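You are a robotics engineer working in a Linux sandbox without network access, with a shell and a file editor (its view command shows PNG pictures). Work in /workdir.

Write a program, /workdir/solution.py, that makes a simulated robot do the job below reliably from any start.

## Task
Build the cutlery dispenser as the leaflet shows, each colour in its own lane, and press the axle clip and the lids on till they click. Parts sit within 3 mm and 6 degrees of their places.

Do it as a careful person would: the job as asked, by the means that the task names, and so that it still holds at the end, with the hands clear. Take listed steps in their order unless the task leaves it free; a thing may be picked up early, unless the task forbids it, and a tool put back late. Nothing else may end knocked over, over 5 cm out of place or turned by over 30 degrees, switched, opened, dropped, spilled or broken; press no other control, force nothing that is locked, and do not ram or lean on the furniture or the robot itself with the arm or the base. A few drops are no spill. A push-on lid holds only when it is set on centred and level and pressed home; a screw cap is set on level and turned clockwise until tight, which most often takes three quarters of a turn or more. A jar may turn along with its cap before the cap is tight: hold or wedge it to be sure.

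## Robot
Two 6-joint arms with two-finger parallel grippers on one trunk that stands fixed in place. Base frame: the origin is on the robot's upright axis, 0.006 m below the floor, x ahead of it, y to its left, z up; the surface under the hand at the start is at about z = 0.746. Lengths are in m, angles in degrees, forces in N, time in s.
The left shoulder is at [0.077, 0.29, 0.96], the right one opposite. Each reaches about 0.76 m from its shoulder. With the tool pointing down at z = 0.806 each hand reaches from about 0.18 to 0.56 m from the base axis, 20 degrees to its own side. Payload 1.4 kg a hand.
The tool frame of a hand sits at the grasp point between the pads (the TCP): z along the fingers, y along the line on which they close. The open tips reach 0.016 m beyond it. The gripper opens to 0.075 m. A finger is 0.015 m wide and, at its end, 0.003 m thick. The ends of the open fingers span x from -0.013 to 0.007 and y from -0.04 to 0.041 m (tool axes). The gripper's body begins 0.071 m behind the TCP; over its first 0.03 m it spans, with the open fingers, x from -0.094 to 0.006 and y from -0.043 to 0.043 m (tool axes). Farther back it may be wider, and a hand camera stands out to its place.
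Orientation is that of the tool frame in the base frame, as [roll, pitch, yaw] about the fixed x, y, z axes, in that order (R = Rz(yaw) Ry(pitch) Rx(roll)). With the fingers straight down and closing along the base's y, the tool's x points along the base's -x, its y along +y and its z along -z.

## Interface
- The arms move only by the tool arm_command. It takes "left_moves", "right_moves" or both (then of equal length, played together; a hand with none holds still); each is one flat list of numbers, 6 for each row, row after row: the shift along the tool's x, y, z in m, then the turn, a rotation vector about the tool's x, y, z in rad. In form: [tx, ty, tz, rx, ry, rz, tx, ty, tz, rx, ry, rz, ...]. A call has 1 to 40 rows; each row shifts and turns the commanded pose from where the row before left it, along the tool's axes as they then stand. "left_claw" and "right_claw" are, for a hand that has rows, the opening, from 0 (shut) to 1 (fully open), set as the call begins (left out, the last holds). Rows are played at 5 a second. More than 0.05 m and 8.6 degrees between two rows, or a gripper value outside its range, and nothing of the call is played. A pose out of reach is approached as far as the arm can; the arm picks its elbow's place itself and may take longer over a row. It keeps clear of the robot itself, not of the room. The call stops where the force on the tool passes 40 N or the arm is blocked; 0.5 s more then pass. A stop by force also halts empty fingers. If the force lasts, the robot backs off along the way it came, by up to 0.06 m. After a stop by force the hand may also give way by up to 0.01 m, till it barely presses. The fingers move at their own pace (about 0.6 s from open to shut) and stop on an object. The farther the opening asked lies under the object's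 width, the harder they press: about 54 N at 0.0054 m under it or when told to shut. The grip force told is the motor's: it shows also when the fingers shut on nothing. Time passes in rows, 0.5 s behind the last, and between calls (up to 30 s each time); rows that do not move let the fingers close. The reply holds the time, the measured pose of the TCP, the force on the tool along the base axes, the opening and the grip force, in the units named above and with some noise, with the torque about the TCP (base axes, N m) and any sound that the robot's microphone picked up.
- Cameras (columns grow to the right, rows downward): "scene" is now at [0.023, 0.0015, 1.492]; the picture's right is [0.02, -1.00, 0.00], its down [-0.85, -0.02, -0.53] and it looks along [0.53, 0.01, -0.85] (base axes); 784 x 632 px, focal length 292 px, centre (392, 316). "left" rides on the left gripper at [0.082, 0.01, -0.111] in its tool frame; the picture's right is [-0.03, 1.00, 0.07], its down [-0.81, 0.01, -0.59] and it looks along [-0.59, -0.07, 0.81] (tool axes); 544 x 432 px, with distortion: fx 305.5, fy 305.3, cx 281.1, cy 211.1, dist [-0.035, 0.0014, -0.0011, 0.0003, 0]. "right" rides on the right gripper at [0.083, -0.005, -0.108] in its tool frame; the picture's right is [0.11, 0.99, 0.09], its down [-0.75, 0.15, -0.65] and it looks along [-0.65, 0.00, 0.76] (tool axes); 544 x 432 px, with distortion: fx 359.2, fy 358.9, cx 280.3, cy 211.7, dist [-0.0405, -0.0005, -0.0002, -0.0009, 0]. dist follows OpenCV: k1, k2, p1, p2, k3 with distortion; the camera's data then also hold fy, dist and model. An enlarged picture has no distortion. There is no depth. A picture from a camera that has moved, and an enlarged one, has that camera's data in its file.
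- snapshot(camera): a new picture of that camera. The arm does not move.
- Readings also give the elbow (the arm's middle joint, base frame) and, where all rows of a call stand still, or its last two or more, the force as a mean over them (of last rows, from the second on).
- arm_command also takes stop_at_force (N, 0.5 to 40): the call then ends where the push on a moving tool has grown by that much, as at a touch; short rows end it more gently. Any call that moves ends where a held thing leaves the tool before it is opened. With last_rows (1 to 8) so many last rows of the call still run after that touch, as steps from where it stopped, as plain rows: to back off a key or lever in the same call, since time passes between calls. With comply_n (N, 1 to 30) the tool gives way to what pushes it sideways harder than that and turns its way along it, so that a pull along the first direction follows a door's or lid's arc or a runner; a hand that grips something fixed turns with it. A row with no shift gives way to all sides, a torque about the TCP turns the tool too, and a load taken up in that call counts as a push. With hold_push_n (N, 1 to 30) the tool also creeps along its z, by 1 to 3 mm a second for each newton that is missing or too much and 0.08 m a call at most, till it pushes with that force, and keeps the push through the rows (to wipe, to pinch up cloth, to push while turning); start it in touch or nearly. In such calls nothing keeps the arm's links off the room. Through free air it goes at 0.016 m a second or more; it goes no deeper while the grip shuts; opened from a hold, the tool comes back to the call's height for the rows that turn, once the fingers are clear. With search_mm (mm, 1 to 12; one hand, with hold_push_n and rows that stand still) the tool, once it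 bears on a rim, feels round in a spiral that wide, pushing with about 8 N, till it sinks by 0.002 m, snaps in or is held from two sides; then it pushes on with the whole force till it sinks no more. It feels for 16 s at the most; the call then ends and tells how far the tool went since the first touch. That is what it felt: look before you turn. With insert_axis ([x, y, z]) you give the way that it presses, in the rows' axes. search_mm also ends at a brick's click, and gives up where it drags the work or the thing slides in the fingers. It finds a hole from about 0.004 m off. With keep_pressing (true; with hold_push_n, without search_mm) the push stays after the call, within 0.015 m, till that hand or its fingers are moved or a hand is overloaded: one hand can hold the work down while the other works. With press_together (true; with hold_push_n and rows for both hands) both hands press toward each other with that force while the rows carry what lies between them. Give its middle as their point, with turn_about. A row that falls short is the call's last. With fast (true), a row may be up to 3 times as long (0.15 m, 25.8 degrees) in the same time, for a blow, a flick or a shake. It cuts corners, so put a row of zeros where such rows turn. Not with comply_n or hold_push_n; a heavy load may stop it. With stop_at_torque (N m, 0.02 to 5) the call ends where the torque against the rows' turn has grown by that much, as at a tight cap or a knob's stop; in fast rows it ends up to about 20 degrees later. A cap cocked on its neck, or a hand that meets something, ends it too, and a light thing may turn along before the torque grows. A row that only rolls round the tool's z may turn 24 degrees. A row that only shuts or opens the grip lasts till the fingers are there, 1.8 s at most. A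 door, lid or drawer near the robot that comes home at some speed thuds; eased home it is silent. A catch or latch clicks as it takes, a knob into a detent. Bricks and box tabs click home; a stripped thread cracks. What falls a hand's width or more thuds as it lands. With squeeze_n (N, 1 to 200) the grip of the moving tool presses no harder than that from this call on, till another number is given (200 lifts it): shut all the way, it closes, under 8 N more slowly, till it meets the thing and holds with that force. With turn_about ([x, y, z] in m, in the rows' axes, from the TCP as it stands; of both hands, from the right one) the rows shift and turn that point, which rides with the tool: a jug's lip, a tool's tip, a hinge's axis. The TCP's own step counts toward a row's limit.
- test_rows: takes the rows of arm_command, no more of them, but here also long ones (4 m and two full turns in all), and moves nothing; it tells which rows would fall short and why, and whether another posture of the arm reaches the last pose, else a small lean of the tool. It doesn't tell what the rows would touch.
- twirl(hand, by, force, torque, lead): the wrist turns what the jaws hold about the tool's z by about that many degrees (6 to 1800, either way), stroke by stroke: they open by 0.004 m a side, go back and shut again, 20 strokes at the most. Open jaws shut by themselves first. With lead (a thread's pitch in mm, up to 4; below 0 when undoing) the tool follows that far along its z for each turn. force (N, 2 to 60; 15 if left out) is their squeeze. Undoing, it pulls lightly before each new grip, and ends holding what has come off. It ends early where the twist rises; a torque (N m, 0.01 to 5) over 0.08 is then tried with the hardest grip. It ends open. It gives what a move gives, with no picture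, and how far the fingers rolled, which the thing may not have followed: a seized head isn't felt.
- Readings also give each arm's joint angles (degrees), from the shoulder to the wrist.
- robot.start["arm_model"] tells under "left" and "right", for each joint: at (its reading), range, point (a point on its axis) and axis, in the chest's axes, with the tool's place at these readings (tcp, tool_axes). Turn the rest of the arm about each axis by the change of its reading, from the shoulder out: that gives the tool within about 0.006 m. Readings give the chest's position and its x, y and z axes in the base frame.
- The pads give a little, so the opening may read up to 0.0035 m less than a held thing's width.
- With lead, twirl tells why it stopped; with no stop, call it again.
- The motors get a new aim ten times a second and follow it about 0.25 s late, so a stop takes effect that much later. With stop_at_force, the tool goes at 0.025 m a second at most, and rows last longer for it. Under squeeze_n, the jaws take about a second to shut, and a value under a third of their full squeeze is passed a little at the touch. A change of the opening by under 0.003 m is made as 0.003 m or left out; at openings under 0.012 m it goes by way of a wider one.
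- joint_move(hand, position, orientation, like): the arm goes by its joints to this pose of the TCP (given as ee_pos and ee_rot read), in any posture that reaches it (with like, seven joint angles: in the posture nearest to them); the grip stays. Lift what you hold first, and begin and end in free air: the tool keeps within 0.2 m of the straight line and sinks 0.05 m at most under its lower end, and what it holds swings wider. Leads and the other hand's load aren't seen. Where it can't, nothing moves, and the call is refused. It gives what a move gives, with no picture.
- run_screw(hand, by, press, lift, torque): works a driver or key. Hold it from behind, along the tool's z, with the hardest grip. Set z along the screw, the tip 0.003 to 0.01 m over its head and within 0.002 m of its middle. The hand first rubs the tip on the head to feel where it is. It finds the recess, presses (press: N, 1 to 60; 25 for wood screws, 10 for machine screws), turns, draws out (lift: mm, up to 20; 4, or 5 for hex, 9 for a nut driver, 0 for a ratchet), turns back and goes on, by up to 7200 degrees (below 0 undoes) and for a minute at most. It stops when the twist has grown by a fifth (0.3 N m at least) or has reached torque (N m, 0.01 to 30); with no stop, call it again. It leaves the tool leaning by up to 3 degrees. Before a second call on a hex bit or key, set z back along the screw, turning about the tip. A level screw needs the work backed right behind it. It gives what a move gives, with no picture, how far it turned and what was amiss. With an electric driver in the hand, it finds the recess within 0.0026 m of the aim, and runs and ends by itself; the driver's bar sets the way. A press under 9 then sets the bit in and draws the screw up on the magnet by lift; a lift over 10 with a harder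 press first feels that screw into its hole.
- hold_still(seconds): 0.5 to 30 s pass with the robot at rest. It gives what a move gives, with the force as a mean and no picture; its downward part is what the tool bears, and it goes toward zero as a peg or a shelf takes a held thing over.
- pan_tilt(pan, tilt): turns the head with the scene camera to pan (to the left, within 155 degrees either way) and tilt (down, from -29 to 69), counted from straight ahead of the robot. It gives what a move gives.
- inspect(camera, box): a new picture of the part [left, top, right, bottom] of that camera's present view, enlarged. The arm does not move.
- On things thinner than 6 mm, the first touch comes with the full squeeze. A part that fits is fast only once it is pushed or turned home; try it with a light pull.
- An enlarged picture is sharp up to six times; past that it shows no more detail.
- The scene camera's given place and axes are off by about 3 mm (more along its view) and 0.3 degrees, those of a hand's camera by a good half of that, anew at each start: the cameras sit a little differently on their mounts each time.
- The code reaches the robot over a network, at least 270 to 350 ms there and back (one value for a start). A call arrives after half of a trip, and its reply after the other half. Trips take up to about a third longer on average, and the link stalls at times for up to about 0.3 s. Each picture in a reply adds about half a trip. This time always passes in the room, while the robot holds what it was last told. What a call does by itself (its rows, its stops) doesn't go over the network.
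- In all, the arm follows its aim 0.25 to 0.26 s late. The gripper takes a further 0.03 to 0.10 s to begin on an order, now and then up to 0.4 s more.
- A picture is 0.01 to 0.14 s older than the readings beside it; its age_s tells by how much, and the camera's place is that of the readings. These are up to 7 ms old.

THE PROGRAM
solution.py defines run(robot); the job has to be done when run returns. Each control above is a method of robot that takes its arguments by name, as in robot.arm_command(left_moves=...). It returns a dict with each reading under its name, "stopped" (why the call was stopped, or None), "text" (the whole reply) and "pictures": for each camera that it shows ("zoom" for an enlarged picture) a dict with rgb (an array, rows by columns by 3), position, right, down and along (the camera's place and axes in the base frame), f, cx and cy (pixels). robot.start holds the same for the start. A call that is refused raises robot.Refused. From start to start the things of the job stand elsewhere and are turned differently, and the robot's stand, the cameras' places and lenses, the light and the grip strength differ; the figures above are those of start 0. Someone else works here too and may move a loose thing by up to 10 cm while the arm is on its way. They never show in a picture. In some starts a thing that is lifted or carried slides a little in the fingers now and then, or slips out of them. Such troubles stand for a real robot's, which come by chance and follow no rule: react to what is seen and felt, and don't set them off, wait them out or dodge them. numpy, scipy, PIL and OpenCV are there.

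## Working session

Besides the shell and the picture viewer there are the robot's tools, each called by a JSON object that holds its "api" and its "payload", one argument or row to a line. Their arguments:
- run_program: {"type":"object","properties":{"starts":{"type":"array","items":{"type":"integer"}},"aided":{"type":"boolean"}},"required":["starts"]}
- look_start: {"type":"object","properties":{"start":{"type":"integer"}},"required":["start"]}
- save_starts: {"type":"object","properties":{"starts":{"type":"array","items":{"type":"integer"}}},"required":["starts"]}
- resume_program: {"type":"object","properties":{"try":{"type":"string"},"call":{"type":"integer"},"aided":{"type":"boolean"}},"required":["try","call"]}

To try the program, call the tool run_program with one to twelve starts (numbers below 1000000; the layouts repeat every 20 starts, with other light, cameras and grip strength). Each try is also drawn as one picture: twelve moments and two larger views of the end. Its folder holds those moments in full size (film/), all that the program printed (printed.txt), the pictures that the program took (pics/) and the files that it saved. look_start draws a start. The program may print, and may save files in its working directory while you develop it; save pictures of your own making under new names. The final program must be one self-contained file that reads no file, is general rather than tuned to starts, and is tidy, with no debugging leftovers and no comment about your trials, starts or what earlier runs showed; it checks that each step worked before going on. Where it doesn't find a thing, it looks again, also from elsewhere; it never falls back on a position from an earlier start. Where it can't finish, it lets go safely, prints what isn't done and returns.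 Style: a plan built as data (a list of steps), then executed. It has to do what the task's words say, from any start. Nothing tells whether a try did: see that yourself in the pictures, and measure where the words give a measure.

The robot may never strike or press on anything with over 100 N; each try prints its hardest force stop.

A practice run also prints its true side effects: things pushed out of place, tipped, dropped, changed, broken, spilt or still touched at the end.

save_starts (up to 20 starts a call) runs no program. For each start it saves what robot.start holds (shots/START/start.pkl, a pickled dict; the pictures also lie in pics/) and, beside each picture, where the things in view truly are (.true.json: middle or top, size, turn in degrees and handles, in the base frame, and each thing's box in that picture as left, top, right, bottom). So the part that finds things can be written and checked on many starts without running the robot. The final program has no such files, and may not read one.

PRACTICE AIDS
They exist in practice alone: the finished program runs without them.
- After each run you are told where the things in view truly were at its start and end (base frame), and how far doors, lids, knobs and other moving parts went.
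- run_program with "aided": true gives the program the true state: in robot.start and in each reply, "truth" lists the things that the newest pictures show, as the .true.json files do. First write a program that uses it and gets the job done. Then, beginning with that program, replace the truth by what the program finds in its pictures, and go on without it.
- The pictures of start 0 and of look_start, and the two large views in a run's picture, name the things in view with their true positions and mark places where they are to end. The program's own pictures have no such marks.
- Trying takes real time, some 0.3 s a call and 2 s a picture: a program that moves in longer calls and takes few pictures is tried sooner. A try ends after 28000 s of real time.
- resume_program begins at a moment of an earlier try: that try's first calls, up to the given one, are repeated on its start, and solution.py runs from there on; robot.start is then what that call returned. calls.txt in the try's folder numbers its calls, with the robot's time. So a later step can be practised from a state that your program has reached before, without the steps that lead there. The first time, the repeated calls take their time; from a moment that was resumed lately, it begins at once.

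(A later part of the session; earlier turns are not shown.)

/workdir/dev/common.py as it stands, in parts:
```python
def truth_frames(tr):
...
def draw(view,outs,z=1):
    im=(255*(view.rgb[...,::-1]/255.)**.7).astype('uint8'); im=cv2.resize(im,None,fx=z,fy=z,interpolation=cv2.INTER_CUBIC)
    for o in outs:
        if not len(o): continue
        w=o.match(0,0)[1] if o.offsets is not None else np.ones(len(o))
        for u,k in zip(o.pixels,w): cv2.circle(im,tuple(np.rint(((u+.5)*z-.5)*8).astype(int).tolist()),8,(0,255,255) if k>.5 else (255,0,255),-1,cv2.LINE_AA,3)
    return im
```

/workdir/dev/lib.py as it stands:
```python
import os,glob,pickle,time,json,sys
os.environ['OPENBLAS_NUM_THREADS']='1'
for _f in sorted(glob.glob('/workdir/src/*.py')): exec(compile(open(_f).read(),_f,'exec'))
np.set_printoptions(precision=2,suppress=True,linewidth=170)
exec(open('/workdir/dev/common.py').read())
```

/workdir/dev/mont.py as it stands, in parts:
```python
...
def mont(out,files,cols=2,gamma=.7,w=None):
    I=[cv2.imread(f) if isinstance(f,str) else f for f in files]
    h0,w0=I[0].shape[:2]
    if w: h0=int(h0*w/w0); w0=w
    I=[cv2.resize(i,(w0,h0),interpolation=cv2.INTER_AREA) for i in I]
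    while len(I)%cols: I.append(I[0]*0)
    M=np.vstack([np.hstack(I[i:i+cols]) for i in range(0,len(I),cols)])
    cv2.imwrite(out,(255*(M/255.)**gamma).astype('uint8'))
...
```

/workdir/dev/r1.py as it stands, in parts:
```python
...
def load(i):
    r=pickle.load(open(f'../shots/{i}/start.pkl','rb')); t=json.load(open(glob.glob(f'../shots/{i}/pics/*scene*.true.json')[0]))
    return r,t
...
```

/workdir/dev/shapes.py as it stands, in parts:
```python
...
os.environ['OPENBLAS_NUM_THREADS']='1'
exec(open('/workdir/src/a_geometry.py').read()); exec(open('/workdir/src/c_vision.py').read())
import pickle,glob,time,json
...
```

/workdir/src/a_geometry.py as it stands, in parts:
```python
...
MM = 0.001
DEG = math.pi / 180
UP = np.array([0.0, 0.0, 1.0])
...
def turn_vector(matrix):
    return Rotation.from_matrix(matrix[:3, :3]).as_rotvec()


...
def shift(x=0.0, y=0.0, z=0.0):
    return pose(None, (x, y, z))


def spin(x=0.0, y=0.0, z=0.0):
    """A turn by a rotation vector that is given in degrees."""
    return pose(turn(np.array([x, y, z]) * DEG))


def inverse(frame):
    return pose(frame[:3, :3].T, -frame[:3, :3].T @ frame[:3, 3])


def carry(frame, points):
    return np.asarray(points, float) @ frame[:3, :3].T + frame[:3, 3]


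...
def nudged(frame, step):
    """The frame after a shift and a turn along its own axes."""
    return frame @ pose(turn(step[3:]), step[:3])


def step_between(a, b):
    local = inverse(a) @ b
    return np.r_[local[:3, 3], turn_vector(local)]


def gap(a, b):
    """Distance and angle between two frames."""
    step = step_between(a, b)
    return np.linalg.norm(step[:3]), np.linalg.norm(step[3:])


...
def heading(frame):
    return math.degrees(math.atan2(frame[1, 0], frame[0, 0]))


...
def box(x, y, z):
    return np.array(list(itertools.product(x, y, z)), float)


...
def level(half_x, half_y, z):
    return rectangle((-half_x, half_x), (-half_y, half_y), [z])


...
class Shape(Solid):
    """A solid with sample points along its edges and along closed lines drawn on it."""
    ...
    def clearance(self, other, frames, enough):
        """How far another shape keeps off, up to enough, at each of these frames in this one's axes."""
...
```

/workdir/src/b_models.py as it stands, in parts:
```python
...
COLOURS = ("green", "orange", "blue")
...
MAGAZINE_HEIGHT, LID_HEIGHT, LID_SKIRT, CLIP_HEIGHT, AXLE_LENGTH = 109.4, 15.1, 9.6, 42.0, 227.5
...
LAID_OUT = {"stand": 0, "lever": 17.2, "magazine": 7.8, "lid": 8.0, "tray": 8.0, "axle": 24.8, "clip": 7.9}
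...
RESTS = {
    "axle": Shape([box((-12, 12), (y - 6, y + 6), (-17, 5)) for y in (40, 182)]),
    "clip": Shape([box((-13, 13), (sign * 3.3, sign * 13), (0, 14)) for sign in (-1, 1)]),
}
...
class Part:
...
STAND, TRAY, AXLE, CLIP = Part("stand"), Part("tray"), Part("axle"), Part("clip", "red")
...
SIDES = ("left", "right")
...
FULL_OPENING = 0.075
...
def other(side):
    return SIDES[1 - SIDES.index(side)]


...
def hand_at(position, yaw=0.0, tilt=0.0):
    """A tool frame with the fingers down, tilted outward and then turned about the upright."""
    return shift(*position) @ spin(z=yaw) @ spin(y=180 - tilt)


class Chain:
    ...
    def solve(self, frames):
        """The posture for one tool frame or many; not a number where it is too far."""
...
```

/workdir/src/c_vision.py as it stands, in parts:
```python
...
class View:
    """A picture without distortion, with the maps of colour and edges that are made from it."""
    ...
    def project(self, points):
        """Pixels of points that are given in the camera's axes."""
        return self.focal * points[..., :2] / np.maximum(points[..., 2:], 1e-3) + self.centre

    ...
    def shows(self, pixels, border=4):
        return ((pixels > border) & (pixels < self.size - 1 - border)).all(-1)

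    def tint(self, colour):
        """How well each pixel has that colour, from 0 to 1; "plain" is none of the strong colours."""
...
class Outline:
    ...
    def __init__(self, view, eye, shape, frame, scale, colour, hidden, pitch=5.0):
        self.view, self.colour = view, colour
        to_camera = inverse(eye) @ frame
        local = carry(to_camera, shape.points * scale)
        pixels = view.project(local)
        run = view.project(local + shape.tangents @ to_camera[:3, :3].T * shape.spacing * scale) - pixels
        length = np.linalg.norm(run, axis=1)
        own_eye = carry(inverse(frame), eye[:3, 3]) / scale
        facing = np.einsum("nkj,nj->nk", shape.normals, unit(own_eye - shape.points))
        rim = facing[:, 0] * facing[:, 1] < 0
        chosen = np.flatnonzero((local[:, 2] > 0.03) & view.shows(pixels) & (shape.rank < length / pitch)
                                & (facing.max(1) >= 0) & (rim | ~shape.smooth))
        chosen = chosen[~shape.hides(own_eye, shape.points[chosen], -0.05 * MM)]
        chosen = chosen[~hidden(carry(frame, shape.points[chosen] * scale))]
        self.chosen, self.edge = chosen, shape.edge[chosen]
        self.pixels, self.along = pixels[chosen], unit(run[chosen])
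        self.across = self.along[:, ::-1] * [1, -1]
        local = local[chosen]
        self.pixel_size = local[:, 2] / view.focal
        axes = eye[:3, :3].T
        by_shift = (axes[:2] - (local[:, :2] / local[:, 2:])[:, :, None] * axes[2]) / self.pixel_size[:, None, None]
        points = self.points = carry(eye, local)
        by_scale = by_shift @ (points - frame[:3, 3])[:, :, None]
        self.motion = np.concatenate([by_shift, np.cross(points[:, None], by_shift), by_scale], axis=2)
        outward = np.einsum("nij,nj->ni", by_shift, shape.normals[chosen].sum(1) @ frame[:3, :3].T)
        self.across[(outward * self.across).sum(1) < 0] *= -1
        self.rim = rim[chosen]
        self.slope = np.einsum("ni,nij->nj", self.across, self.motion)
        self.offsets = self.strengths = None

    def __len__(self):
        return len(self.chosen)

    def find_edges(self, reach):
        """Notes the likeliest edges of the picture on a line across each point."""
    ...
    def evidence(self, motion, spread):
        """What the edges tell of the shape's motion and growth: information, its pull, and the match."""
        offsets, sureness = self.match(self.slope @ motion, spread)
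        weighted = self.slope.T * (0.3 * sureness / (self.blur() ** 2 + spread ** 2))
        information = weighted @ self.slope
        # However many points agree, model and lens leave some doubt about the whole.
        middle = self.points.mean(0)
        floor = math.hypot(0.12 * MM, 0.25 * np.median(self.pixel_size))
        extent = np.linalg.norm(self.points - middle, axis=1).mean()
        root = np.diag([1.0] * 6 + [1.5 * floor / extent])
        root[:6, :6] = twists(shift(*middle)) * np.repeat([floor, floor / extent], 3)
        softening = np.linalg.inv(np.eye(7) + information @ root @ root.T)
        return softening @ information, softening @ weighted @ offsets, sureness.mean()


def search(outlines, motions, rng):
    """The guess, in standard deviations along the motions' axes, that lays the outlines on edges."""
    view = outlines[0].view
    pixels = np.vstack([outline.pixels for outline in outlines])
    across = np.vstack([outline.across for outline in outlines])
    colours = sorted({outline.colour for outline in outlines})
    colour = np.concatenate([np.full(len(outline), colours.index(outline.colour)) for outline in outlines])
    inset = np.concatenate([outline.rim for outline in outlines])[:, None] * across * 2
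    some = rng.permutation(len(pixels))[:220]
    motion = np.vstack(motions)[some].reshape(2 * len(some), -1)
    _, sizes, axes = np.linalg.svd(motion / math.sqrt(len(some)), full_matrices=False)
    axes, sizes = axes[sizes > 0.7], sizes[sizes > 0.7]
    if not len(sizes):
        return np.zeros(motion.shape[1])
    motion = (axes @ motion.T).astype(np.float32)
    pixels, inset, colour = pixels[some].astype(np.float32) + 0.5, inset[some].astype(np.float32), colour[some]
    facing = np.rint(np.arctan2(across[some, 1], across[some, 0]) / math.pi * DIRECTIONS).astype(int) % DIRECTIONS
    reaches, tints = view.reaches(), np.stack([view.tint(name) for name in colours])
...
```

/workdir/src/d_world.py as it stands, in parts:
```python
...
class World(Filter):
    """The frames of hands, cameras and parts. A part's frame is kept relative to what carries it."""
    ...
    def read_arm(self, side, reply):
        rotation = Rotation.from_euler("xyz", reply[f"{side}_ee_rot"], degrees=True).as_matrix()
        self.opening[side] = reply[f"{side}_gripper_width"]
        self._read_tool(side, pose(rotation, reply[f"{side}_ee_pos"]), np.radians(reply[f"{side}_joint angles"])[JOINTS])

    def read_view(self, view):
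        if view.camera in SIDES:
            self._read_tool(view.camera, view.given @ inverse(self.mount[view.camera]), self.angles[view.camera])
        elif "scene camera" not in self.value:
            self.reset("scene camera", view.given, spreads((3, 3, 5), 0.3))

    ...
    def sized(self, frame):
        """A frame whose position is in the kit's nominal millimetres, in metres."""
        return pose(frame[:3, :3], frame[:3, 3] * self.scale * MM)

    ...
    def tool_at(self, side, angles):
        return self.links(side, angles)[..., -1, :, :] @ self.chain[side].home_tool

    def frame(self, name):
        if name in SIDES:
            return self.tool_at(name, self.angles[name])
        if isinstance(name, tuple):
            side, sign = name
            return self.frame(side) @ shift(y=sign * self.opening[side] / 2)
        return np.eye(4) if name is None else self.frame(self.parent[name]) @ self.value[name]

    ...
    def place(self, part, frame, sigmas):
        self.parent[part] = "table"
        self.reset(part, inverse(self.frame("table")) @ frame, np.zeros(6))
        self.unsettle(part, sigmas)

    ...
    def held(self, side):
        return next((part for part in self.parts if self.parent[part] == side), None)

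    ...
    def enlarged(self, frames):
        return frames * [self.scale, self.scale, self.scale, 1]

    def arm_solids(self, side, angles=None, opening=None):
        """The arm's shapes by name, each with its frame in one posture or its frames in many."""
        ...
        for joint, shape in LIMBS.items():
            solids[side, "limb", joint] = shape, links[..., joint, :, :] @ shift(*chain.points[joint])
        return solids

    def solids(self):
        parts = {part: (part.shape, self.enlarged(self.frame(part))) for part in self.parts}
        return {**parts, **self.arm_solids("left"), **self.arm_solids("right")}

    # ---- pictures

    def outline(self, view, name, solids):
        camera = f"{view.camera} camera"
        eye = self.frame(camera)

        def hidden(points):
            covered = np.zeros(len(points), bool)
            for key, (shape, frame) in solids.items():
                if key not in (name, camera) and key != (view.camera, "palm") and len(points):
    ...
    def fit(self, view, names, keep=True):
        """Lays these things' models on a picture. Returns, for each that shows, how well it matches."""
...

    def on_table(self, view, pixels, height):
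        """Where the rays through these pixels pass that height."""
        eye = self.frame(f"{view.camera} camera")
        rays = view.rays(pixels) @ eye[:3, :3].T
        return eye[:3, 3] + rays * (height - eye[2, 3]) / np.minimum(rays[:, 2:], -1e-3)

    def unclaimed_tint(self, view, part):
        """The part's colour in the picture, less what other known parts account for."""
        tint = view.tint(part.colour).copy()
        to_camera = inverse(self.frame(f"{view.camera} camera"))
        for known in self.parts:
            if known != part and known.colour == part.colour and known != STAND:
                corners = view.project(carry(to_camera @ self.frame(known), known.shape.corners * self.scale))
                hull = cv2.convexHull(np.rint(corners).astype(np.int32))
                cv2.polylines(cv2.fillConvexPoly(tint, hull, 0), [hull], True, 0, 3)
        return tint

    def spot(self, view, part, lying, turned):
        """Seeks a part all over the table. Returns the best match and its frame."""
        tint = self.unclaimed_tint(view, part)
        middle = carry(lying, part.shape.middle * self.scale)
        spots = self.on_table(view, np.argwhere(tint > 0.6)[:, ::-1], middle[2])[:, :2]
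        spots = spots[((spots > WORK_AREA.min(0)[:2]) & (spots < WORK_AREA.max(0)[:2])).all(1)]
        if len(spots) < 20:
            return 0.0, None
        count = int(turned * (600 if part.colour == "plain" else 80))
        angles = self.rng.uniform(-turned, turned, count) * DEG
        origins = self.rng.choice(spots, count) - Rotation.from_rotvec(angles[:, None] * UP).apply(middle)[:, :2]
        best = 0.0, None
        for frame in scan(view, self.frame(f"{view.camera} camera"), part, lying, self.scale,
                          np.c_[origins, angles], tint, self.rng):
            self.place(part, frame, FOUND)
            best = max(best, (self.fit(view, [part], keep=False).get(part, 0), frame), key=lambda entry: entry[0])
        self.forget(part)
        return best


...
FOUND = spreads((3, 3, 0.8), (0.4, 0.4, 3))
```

{"api": "run_program", "payload": {
  "starts": [24,31,34],
  "aided": true
}}

```text
start 24: the program ran to its end; ended at 13 s after 18 calls; force stops 0; side effects: none; picture: runs/012_start24/film.png
truly, at the start (base frame, m): dispenser stand middle [0.625, -0.034, 0.778], turned -96.0 degrees; catch tray middle [0.337, -0.259, 0.76], turned 88.0 degrees; green lever middle [0.434, 0.347, 0.765], turned -100.0 degrees; green magazine middle [0.606, 0.308, 0.801], turned 79.0 degrees; orange lever middle [0.422, 0.243, 0.765], turned -127.0 degrees; orange magazine middle [0.583, 0.244, 0.801], turned 87.0 degrees; blue lever middle [0.411, 0.175, 0.765], turned -89.0 degrees; blue magazine middle [0.577, 0.17, 0.801], turned 83.0 degrees; lever axle middle [0.398, -0.288, 0.765], turned 178.0 degrees; green magazine lid middle [0.521, -0.218, 0.757], turned 89.0 degrees; orange magazine lid middle [0.507,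 -0.299, 0.757], turned 83.0 degrees; blue magazine lid middle [0.524, -0.375, 0.757], turned 85.0 degrees; axle clip middle [0.33, -0.365, 0.769], turned 91.0 degrees; axle board middle [0.458, -0.29, 0.754], turned -92.0 degrees; magazine board middle [0.528, 0.244, 0.749], turned -101.0 degrees
truly, at the end (base frame, m): dispenser stand middle [0.625, -0.034, 0.778], turned -96.0 degrees; catch tray middle [0.337, -0.259, 0.76], turned 88.0 degrees; green lever middle [0.434, 0.347, 0.765], turned -100.0 degrees; green magazine middle [0.606, 0.308, 0.801], turned 79.0 degrees; orange lever middle [0.422, 0.243, 0.765], turned -127.0 degrees; orange magazine middle [0.583, 0.244, 0.801], turned 87.0 degrees; blue lever middle [0.411, 0.175, 0.765], turned -89.0 degrees; blue magazine middle [0.577, 0.17, 0.801], turned 83.0 degrees; lever axle middle [0.398, -0.288, 0.765], turned 178.0 degrees; green magazine lid middle [0.521, -0.218, 0.757], turned 89.0 degrees; orange magazine lid middle [0.507, -0.299, 0.757], turned 83.0 degrees; blue magazine lid middle [0.524, -0.375, 0.757], turned 85.0 degrees; axle clip middle [0.33, -0.365, 0.769], turned 91.0 degrees; axle board middle [0.458, -0.29, 0.754], turned -92.0 degrees
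1.1 None [0.2169, 0.5165, 1.0032]
3.0 None [0.2199, -0.5199, 0.9937]

start 31: the program ran to its end; ended at 11 s after 18 calls; force stops 0; side effects: none; picture: runs/012_start31/film.png
truly, at the start (base frame, m): dispenser stand middle [0.545, 0.01, 0.781], turned -96.0 degrees; catch tray middle [0.409, -0.197, 0.763], turned 65.0 degrees; green lever middle [0.415, 0.21, 0.769], turned -83.0 degrees; green magazine middle [0.562, 0.401, 0.805], turned -89.0 degrees; orange lever middle [0.372, 0.359, 0.769], turned -76.0 degrees; orange magazine middle [0.589, 0.32, 0.805], turned -92.0 degrees; blue lever middle [0.385, 0.287, 0.769], turned -76.0 degrees; blue magazine middle [0.589, 0.233, 0.805], turned 93.0 degrees; lever axle middle [0.453, -0.247, 0.769], turned 155.0 degrees; green magazine lid middle [0.567, -0.302, 0.76], turned 69.0 degrees; orange magazine lid middle [0.534, -0.36, 0.76], turned 68.0 degrees; blue magazine lid middle [0.586, -0.223, 0.76], turned -119.0 degrees; axle clip middle [0.356, -0.31, 0.772], turned -116.0 degrees; axle board middle [0.507, -0.272, 0.757], turned -115.0 degrees; magazine board middle [0.508, 0.306, 0.753], turned -76.0 degrees
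truly, at the end (base frame, m): dispenser stand middle [0.545, 0.01, 0.781], turned -96.0 degrees; catch tray middle [0.409, -0.197, 0.763], turned 65.0 degrees; green lever middle [0.415, 0.21, 0.769], turned -83.0 degrees; green magazine middle [0.562, 0.401, 0.805], turned -89.0 degrees; orange lever middle [0.372, 0.359, 0.769], turned -76.0 degrees; orange magazine middle [0.589, 0.32, 0.805], turned -92.0 degrees; blue lever middle [0.385, 0.287, 0.769], turned -76.0 degrees; blue magazine middle [0.589, 0.233, 0.805], turned 93.0 degrees; lever axle middle [0.453, -0.247, 0.769], turned 155.0 degrees; green magazine lid middle [0.567, -0.302, 0.76], turned 69.0 degrees; orange magazine lid middle [0.534, -0.36, 0.76], turned 68.0 degrees; blue magazine lid middle [0.586, -0.223, 0.76], turned -119.0 degrees; axle clip middle [0.356, -0.31, 0.772], turned -116.0 degrees; magazine board middle [0.508, 0.306, 0.753], turned -76.0 degrees
1.1 None [0.2185, 0.5176, 1.0066]
2.9 None [0.2239, -0.5234, 0.9985]

start 34: the program ran to its end; ended at 11 s after 18 calls; force stops 0; side effects: none; picture: runs/012_start34/film.png
truly, at the start (base frame, m): dispenser stand middle [0.528, -0.128, 0.788], turned -99.0 degrees; catch tray middle [0.375, -0.356, 0.767], turned 78.0 degrees; green lever middle [0.391, 0.256, 0.772], turned -112.0 degrees; green magazine middle [0.541, 0.177, 0.814], turned 82.0 degrees; orange lever middle [0.393, 0.184, 0.772], turned -107.0 degrees; orange magazine middle [0.55, 0.087, 0.814], turned -91.0 degrees; blue lever middle [0.387, 0.098, 0.772], turned -89.0 degrees; blue magazine middle [0.538, 0.253, 0.814], turned 73.0 degrees; lever axle middle [0.426, -0.392, 0.774], turned 171.0 degrees; green magazine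 lid middle [0.549, -0.42, 0.764], turned -101.0 degrees; orange magazine lid middle [0.587, -0.312, 0.764], turned 82.0 degrees; blue magazine lid middle [0.54, -0.512, 0.764], turned 80.0 degrees; axle clip middle [0.356, -0.474, 0.778], turned 71.0 degrees; magazine board middle [0.493, 0.192, 0.754], turned -92.0 degrees; axle board middle [0.494, -0.402, 0.761], turned -99.0 degrees
truly, at the end (base frame, m): dispenser stand middle [0.528, -0.128, 0.788], turned -99.0 degrees; catch tray middle [0.375, -0.356, 0.767], turned 78.0 degrees; green lever middle [0.391, 0.256, 0.772], turned -112.0 degrees; green magazine middle [0.541, 0.177, 0.814], turned 82.0 degrees; orange lever middle [0.393, 0.184, 0.772], turned -107.0 degrees; orange magazine middle [0.55, 0.087, 0.814], turned -91.0 degrees; blue lever middle [0.387, 0.098, 0.772], turned -89.0 degrees; blue magazine middle [0.538, 0.253, 0.814], turned 73.0 degrees; lever axle middle [0.426, -0.392, 0.774], turned 171.0 degrees; green magazine lid middle [0.549, -0.42, 0.764], turned -101.0 degrees; orange magazine lid middle [0.587, -0.312, 0.764], turned 82.0 degrees; blue magazine lid middle [0.54, -0.512, 0.764], turned 80.0 degrees; axle clip middle [0.356, -0.474, 0.778], turned 71.0 degrees; axle board middle [0.494, -0.402, 0.761], turned -99.0 degrees
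1.2 None [0.2185, 0.5191, 1.0007]
2.3 None [0.2182, -0.523, 1.0002]
```

```bash
cd /workdir/dev && cat > s1.py <<'E'
from lib import *; from mont import mont
ORDER=[STAND]+[Part(k,c) for k in('magazine','lid','lever') for c in COLOURS]+[TRAY,AXLE,CLIP]
def err(w,p,B):
    T=w.frame(p); return '%.0f,%.0f,%.0f/%.0f'%(*((T[:3,3]-B[p][:3,3])/MM),(heading(T)-heading(B[p])+90)%180-90)
if __name__=='__main__':
  ims=[]
  for f in sorted(glob.glob('../runs/012*/z.pkl')):
    Z=pickle.load(open(f,'rb')); B,s=truth_frames(Z['truth']); w=World(Z['start']); t0=time.time()
    for sd in SIDES: w.read_arm(sd,Z['r'])
    v=View('scene',Z['wide']); w.read_view(v); L=[]
    for p in ORDER:
        sc,T=w.spot(v,p,shift(z=w.frame('table')[2,3]+LAID_OUT[p.kind]*w.scale*MM),45)
        if T is None: L.append(f'{p} none'); continue
        w.place(p,T,FOUND*([4,2,0,0,0,1] if p==STAND else 1)); a=w.fit(v,[p]); z=View('scene',Z['zooms'][str(p)]); b=w.fit(z,[p])
        L.append('%s %.2f %.2f %s'%(p.kind[:3],sc,b.get(p,0),err(w,p,B)))
    print(f,round(s,3),round(w.scale,3),round(time.time()-t0,1),' | '.join(L))
    O=[w.outline(v,p,w.solids()) for p in w.parts]
    for o in O: o.find_edges(5)
    ims.append(draw(v,O)[150:480])
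  mont('../tmp/a.png',ims,1,1)
E
python3 s1.py
```

```text
../runs/012_start24/z.pkl 0.947 0.948 5.1 sta 0.82 0.83 1,-2,1/-0 | mag 0.69 0.70 2,-2,-0/0 | mag 0.61 0.77 0,-3,0/0 | mag 0.82 0.85 0,-3,0/0 | lid 0.85 0.87 -0,-3,-0/-1 | lid 0.82 0.88 0,-3,-0/-1 | lid 0.87 0.88 1,-3,-0/0 | lev 0.73 0.82 0,-3,1/0 | lev 0.79 0.84 1,-3,1/0 | lev 0.72 0.84 1,-3,1/0 | tra 0.75 0.60 -2,-1,1/1 | axl 0.83 0.67 1,-12,1/0 | cli 0.68 0.65 1,-4,0/0
../runs/012_start31/z.pkl 0.939 0.942 5.0 sta 0.84 0.85 -2,5,-3/0 | mag 0.76 0.76 -4,7,-4/1 | mag 0.81 0.85 -4,6,-4/0 | mag 0.78 0.84 -4,6,-4/0 | lid 0.88 0.86 -2,5,-3/0 | lid 0.88 0.88 -2,5,-3/-0 | lid 0.88 0.81 -2,5,-4/0 | lev 0.77 0.81 -4,5,-4/1 | lev 0.65 0.82 -5,5,-4/0 | lev 0.63 0.77 -4,5,-4/1 | tra 0.82 0.87 -2,4,-4/-0 | axl 0.89 0.69 -3,4,-5/0 | clip none
../runs/012_start34/z.pkl 1.079 1.081 4.9 sta 0.82 0.84 -3,-3,2/-0 | mag 0.79 0.79 -4,-2,1/0 | mag 0.62 0.00 -34,-360,1/-7 | mag 0.83 0.82 -4,-2,1/0 | lid 0.88 0.87 -1,-6,0/-0 | lid 0.54 0.00 -35,409,0/11 | lid 0.88 0.87 -1,-6,1/-0 | lev 0.78 0.79 -4,-2,2/0 | lev 0.72 0.81 -4,-2,2/0 | lev 0.80 0.78 -4,-3,2/-0 | tra 0.73 0.00 16,237,-1/3 | axl 0.84 0.77 -1,-5,-1/0 | cli 0.72 0.71 -2,-6,-1/0
```

View /workdir/tmp/a.png

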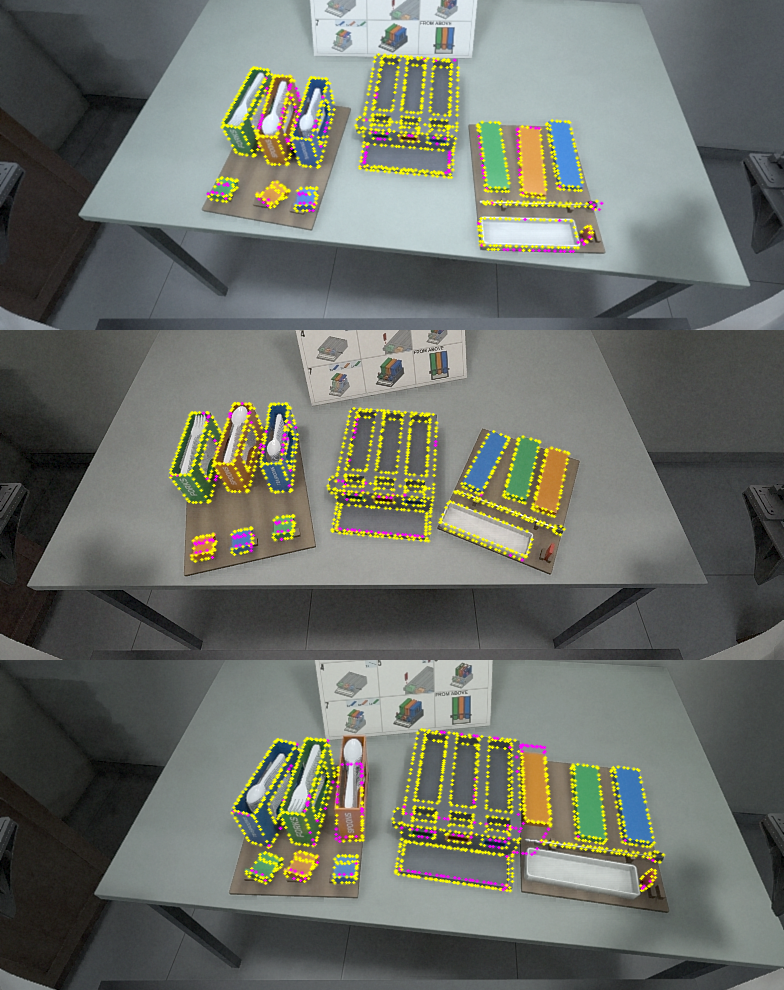

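```bash
cd /workdir && df -h . | tail -1 && python3 - <<'E'
s=open('src/c_vision.py').read()
s=s.replace('''        self.offsets = self.strengths = None
''','''        self.offsets = self.strengths = None
        # Edges of a rare direction, like the ends of a rod, count for more.
        directions = self.across.T @ self.across / max(len(chosen), 1) + 0.05 * np.eye(2)
        self.worth = (self.across @ np.linalg.inv(directions) * self.across).sum(1)
''')
s=s.replace("softening @ weighted @ offsets, sureness.mean()","softening @ weighted @ offsets, np.average(sureness, weights=self.worth)")
s=s.replace('''    some = rng.permutation(len(pixels))[:220]
''','''    worth = np.cumsum(np.concatenate([outline.worth for outline in outlines]))
    some = np.searchsorted(worth, (np.arange(220) + 0.5) / 220 * worth[-1])
''')
open('src/c_vision.py','w').write(s)
s=open('src/d_world.py').read()
s=s.replace('''        tint = view.tint(part.colour).copy()
''','''        tint = view.tint(part.colour).copy()
        if part == TRAY:
            tint *= view.hsv[2] > 0.6 * np.percentile(view.hsv[2], 90)
''')
s=s.replace('''np.argwhere(tint > 0.6)[:, ::-1]''','''np.argwhere(filled > 0.5)[:, ::-1]''').replace('''        middle = carry(lying,''','''        filled = cv2.morphologyEx(tint, cv2.MORPH_CLOSE, np.ones((int(view.focal / 15) | 1,) * 2, np.uint8))
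        middle = carry(lying,''')
s=s.replace('''            best = max(best, (self.fit(view, [part], keep=False).get(part, 0), frame), key=lambda entry: entry[0])
''','''            score = self.fit(view, [part], keep=False).get(part, 0) * self.share_in_view(view, part)
            if score > best[0] and not self.overlaps(part):
                best = score, frame
''')
s=s.replace('''    def on_table(''','''    def share_in_view(self, view, part):
        to_camera = inverse(self.frame(f"{view.camera} camera")) @ self.frame(part)
        return view.shows(view.project(carry(to_camera, part.shape.probes * self.scale))).mean()

    def on_table(''')
s=s.replace('''    # ---- pictures
''','''    def overlaps(self, part):
        inside = carry(self.frame(part), (part.shape.probes + part.shape.middle) / 2 * self.scale)
        return any(known.shape.distance(carry(inverse(self.frame(known)), inside) / self.scale).min() < -4 * MM
                   for known in self.parts if known not in (part, TRAY))

    # ---- pictures
''')
open('src/d_world.py','w').write(s)
E
cat > src/e_arm.py <<'E'


# ---------------------------------------------------------------- moving an arm

class Setback(Exception):
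    """Something went wrong that another try may put right."""


class Arm:
    """Moves one arm through postures, allowing for the give and the friction of its joints."""

    STIFFNESS = np.array([80.0, 80, 80, 10, 10, 10])
    DEAD_BAND = np.array([0.3, 1.0, 0.8, 0.6, 0.5, 0.45]) * DEG
    JERKINESS = np.array([0.13, 0.1, 0.25, 0.08, 0.08, 0.08]) * DEG
    JOINT_SETS = np.array(list(itertools.product((0, 1), repeat=6)))

    def __init__(self, robot, world, side):
        self.robot, self.world, self.side = robot, world, side
        self.chain = world.chain[side]
        self.aim = self.angles.copy()
        self.band, self.bias = self.DEAD_BAND.copy(), np.zeros(6)
        self.load = 0.0, np.zeros(3)
        self.clicks = 0

    @property
    def angles(self):
        return self.world.angles[self.side]

    @property
    def tool(self):
        return self.world.frame(self.side)

    @property
    def opening(self):
        return self.world.opening[self.side]

    def _read(self, reply):
        self.reply = reply
        self.clicks += "click" in reply["text"]
        for side in SIDES:
            self.world.read_arm(side, reply)

    def jump(self, frame):
        """Lets the robot find its own way to a frame of the readings."""
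        turns = Rotation.from_matrix(frame[:3, :3]).as_euler("xyz", degrees=True)
        self._read(self.robot.joint_move(hand=self.side, position=frame[:3, 3].tolist(), orientation=turns.tolist()))
        self.aim = self.chain.solve(frame)

    def send(self, aims, opening=None, **options):
        rows = []
        for aim in aims:
            distance, angle = gap(self.chain.tool(self.aim), self.chain.tool(aim))
            frames = self.chain.tool(np.linspace(self.aim, aim, 2 + int(max(distance / 0.045, angle / (7.5 * DEG)))))
            rows += [step_between(a, b) for a, b in zip(frames, frames[1:])]
            self.aim = aim
        if opening is not None:
            options[f"{self.side}_claw"] = float(np.clip(opening / FULL_OPENING, 0, 1))
        for first in range(0, len(rows), 40):
            moves = {f"{self.side}_moves": np.ravel(rows[first:first + 40]).tolist()}
            self._read(self.robot.arm_command(**moves, **options))
            if self.reply["stopped"]:
                self.aim = self.angles.copy()
                raise Setback(f"the {self.side} arm was stopped: {self.reply['stopped']}")

    def set_fingers(self, opening, squeeze=200):
        self.send([self.aim], opening, squeeze_n=squeeze)

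    def give(self, angles, force, point):
        """How far the joints' aims must lead for the tool to exert a force at one of its points."""
        screws = self.chain.screws(angles)
        return screws.T @ np.r_[force, np.cross(carry(self.chain.tool(angles), point), force)] / self.STIFFNESS

    def _lead(self, angles):
        weight, centre = self.load
        return self.bias + self.give(angles, weight * UP, centre)

    def follow(self, postures, opening=None, free=True):
        """Goes through postures, one a row. In free air it learns from where the joints end up."""
        reached, sense = self.angles.copy(), np.zeros(6)
        drag = np.clip(self.aim - self.angles - self._lead(self.angles), -1.2 * self.band, 1.2 * self.band)
        aims = []
        for posture in postures:
            moving = np.abs(posture - reached) > 0.05 * DEG
            sense = np.where(moving, np.sign(posture - reached), sense)
            drag = np.where(moving, sense * self.band, drag)
            reached = np.where(moving, posture, reached)
            aims.append(reached + self._lead(reached) + drag)
        self.send(aims + aims[-1:], opening)
        if free:
            short = np.clip(reached - self.angles, -DEG, DEG) * np.abs(sense)
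            self.bias += 0.5 * short
            self.band = np.clip(self.band + 0.15 * short * sense, 0.4 * self.DEAD_BAND, 2.5 * self.DEAD_BAND)

    def travel(self, postures, opening=None, pace=0.04):
        """Goes by the joints from posture to posture, easing in and out of each."""
        path = [self.angles]
        for posture in postures:
            distance, angle = gap(self.chain.tool(path[-1]), self.chain.tool(posture))
            shares = np.linspace(0, 1, 3 + int(1.3 * max(distance / pace, angle / (7 * DEG))))[1:, None]
            path += list(path[-1] + (posture - path[-1]) * (shares - 0.1 * np.sin(2 * math.pi * shares)))
        self.follow(path[1:], opening)

    def line(self, target, pace):
        """The postures on the straight way to a frame."""
        start = self.tool
        distance, angle = gap(start, target)
        shares = np.linspace(0, 1, 2 + int(max(distance, 0.15 * angle) / pace))[1:]
        postures = self.world.posture(self.side, np.array([nudged(start, step_between(start, target) * share)
                                                           for share in shares]))
        if self.chain.slack(postures).min() < -2:
            raise Setback(f"the {self.side} arm does not reach")
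        return postures

    def glide(self, target, pace=0.008, free=True):
        self.follow(self.line(target, pace), free=free)

    def correction(self, target, points, weights):
        """How far some points of the tool are off, and the joint step that best puts it right.

        A joint moves in jerks, so only those take part whose help is worth more than their jerk.
        """
        now, wanted = carry(self.tool, points), carry(target, points)
        screws = self.chain.screws(self.angles)
        rates = (screws[:3].T + np.cross(screws[3:].T, carry(self.chain.tool(self.angles), points)[:, None])) @ weights.T
        rates = np.vstack([np.vstack(rates.transpose(0, 2, 1)) / math.sqrt(len(points)), 0.015 * screws[3:]])
        miss = ((wanted - now) @ weights.T).ravel() / math.sqrt(len(points))
        errors = np.r_[miss, 0.015 * turn_vector(target @ inverse(self.tool))]
        sizes = np.linalg.norm(rates, axis=0)
        used = rates * self.JOINT_SETS[:, None]
        steps = np.linalg.solve(used.transpose(0, 2, 1) @ used + np.diag((0.05 * sizes) ** 2),
                                (errors @ used)[..., None])[..., 0]
        left = (((errors - steps @ rates.T) ** 2).sum(1) + ((0.05 * sizes * steps) ** 2).sum(1)
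                + self.JOINT_SETS @ (self.JERKINESS * sizes) ** 2)
        return np.linalg.norm(miss), steps[1 + left[1:].argmin()]

    def settle(self, target, points, weights, tolerance, tries=6):
        """Brings some points of the tool to where they are with the tool at the target."""
        miss, step = self.correction(target, points, weights)
        for _ in range(tries):
            if miss < tolerance:
                break
            self.follow([self.angles + step / 2, self.angles + step])
            miss, step = self.correction(target, points, weights)
        return miss

    def push(self, target, force, point, rows=3):
        """Holds the tool toward a frame and adds a force at one of its points."""
        posture = self.line(target, 1.0)[-1]
        aim = posture + self._lead(posture) + self.give(self.angles, force, point)
        self.send(np.linspace(self.aim, np.clip(aim, *self.chain.limits.T), rows + 1)[1:])
E
cat > src/f_planner.py <<'E'


# ---------------------------------------------------------------- grips and ways

@dataclass(frozen=True, eq=False)
class Grip:
    """Where the fingertips' lower corner lies on a part (kit millimetres) and how the hand stands."""
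    corner: np.ndarray
    width: float
    cost: float

    def tool(self, world):
        return world.sized(self.corner) @ shift(-5.6 * MM, 0, -16 * MM)

    def opening(self, world):
        return min(self.width * world.scale * MM + 0.012, FULL_OPENING)


def either_way(grips):
    return grips + [Grip(spin(z=180) @ grip.corner, grip.width, grip.cost) for grip in grips]


@dataclass(frozen=True)
class Handling:
    grips: list
    squeeze: float       # N
    weight: float        # N
    depth: float         # how far the part sinks into its seat, in kit millimetres
    tolerance: float     # how well it has to be lined up for that, in millimetres
    leading: np.ndarray  # its points that have to be lined up
    reversible: bool = True


HANDLING = {
    "tray": Handling(either_way([Grip(hand_at((-27.4, -5 * yaw / 90, 8), yaw, tilt), 2.5, abs(tilt - 15) / 30)
                                 for yaw in (90, -90) for tilt in range(5, 50, 10)]
                                + [Grip(hand_at((-5, -93.6, 8), yaw, tilt), 2.5, 2) for yaw in (0, 180) for tilt in (30, 40)]),
                     30, 0.4, 5, 0.8, level(28, 94, 0)),
    "lever": Handling([Grip(hand_at((-39 + tilt / 15, 0, -3), 0, tilt), 40, abs(tilt - 15) / 30) for tilt in range(5, 60, 5)],
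                      30, 0.15, 21, 0.35, level(6, 20, -6), reversible=False),
    "axle": Handling([Grip(spin(y=-roll) @ hand_at((0, -10, -8), 90, tilt), 17.4, roll / 20 + abs(tilt - 40) / 20)
                      for roll in range(0, 45, 5) for tilt in (35, 40, 45)],
                     200, 0.5, 0, 0.6, np.array([[0, AXLE_LENGTH, 0]] * 4 + [[0, 0, 0]]), reversible=False),
    "clip": Handling(either_way([Grip(hand_at((tilt / 10 - 5, 0, 26), 0, tilt), 5.8, tilt / 30) for tilt in range(0, 60, 5)]),
                     200, 0.05, 13, 0.4, level(8, 1, 3)),
    "magazine": Handling(either_way([Grip(hand_at((x, 0, 84), 0, tilt), 43.8, abs(x) / 15 + tilt / 60)
                                     for x in (0, -15, -30, -45, -60) for tilt in range(30, 90, 5)]),
                         200, 1.5, 22, 0.6, level(86, 20, 0)),
    "lid": Handling(either_way([Grip(hand_at((x, 0, 3), 0, tilt), 49.6, abs(x) / 60 + tilt / 60)
                                for x in (-30, -50, -70) for tilt in range(20, 80, 5)]),
                    35, 0.3, LID_SKIRT, 0.6, level(88, 22, 0)),
}

BACKDROP = Shape([box((235, 300), (-700, 700), (0, 350))], spacing=40)


def raised(frame, height):
    return shift(z=height) @ frame


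def resting(side):
    return hand_at((0.22, 0.52 if side == "left" else -0.52, 1.0))


class Planner:
    """Chooses grips and finds ways that keep the arms and their loads clear of everything."""

    ENOUGH = 0.025

    def __init__(self, world):
        self.world = world

    def obstacles(self, side, without=()):
        world = self.world
        solids = {part: (part.shape, world.enlarged(world.frame(part))) for part in world.parts if part != world.held(side)}
        solids["backdrop"] = BACKDROP, world.enlarged(world.frame(STAND))
        solids.update(world.arm_solids(other(side)))
        solids.update({(kind, "rest"): (RESTS[kind], world.enlarged(frame)) for kind, frame in world.rests.items()})
        return [(shape, np.linalg.inv(frame)) for name, (shape, frame) in solids.items() if name not in without]

    def room(self, moving, obstacles):
        """The least clearance of shapes, each at several frames, from the obstacles and the boards."""
        boards = self.world.frame("table")[2, 3] + 8 * MM * self.world.scale
        least = self.ENOUGH
        for shape, frames in moving:
            least = min(least, (frames[:, 2, :3] @ shape.corners.T + frames[:, 2, 3:]).min() - boards)
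            for obstacle, back in obstacles:
                if least < -0.005:
                    return least
                least = obstacle.clearance(shape, back @ frames, least).min()
        return least

    def strain(self, side, part, grip, frames, obstacles):
        """How awkward it is to hold a part at these frames; infinite where it can't be done."""
        world = self.world
        postures = world.posture(side, np.array(frames) @ grip.tool(world))
        slack = world.chain[side].slack(postures).min()
        if slack < 2:
            return math.inf
        solids = list(world.arm_solids(side, postures, grip.opening(world)).values())
        fingers = self.room(solids[:2], obstacles)
        own_load = [(part.shape, np.linalg.inv(world.enlarged(frames[0])))]
        body = min(self.room(solids[2:], obstacles), self.room([(shape, at[:1]) for shape, at in solids[2:4]], own_load))
        if fingers < 0 or body < 0.003:
            return math.inf
        stretch = max(0.0, 45 - postures[:, 2].min() / DEG)
        return max(0, 10 - slack) / 3 + stretch / 10 + max(0, 3 - fingers / MM) + max(0, 12 - body / MM) / 4

    def ranked(self, side, part, frames, obstacles, grips=None):
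        """The grips that serve at these frames, with their strain."""
        strains = {grip: self.strain(side, part, grip, frames, obstacles)
                   for grip in (HANDLING[part.kind].grips if grips is None else grips)}
        return {grip: strain for grip, strain in strains.items() if strain < math.inf}

    def room_along(self, side, postures, obstacles):
        world = self.world
        moving = list(world.arm_solids(side, postures).values())
        load = world.held(side)
        if load:
            moving.insert(0, (load.shape, world.enlarged(world.tool_at(side, postures) @ world.value[load])))
        return self.room(moving, obstacles)

    def route(self, side, target):
        """Postures that lead the tool to a frame."""
        world, obstacles = self.world, self.obstacles(side)
        chain, start, end = world.chain[side], world.angles[side], world.posture(side, target)
        if chain.slack(end) < -1:
            raise Setback(f"the {side} arm does not reach")
        ends = np.array([world.frame(side), target])
        at_ends = [self.room_along(side, posture[None], obstacles) for posture in (start, end)]

        def passable(vias, margin):
            stops = [start, *vias, end]
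            postures = np.vstack([np.linspace(a, b, 3 + int(np.abs(b - a).max() / (2.5 * DEG)))
                                  for a, b in zip(stops, stops[1:])])
            away = np.linalg.norm(world.tool_at(side, postures)[:, None, :3, 3] - ends[:, :3, 3], axis=2)
            needed = np.minimum((np.array(at_ends) - 0.002 + 0.3 * away).min(1), margin)
            needed = np.floor(needed / 0.002) * 0.002
            return all(self.room_along(side, postures[needed == need], obstacles) >= need for need in np.unique(needed)[::-1])

        def detours():
            yield ends[:0]
            for height in np.arange(0.015, 0.2, 0.025):
                for back in (0, 0.05, 0.12):
                    vias = shift(-back) @ ends
                    vias[:, 2, 3] = np.maximum(ends[:, 2, 3], ends[:, 2, 3].min() + height)
                    yield from (vias[:1], vias[1:], vias)
            for _ in range(150):
                yield np.array([shift(*world.rng.uniform((-0.2, -0.1, 0), (0.03, 0.1, 0.2))) @ end for end in ends])

        for margin in (0.018, 0.008):
            for frames in detours():
                vias = [world.posture(side, frame) for frame in frames]
                if all(chain.slack(via) > 1 for via in vias) and passable(vias, margin):
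                    return [*vias, end]
        raise Setback(f"no clear way for the {side} arm")
E
```

```text
/dev/vda        252G  2.0G   80G   3% /
```

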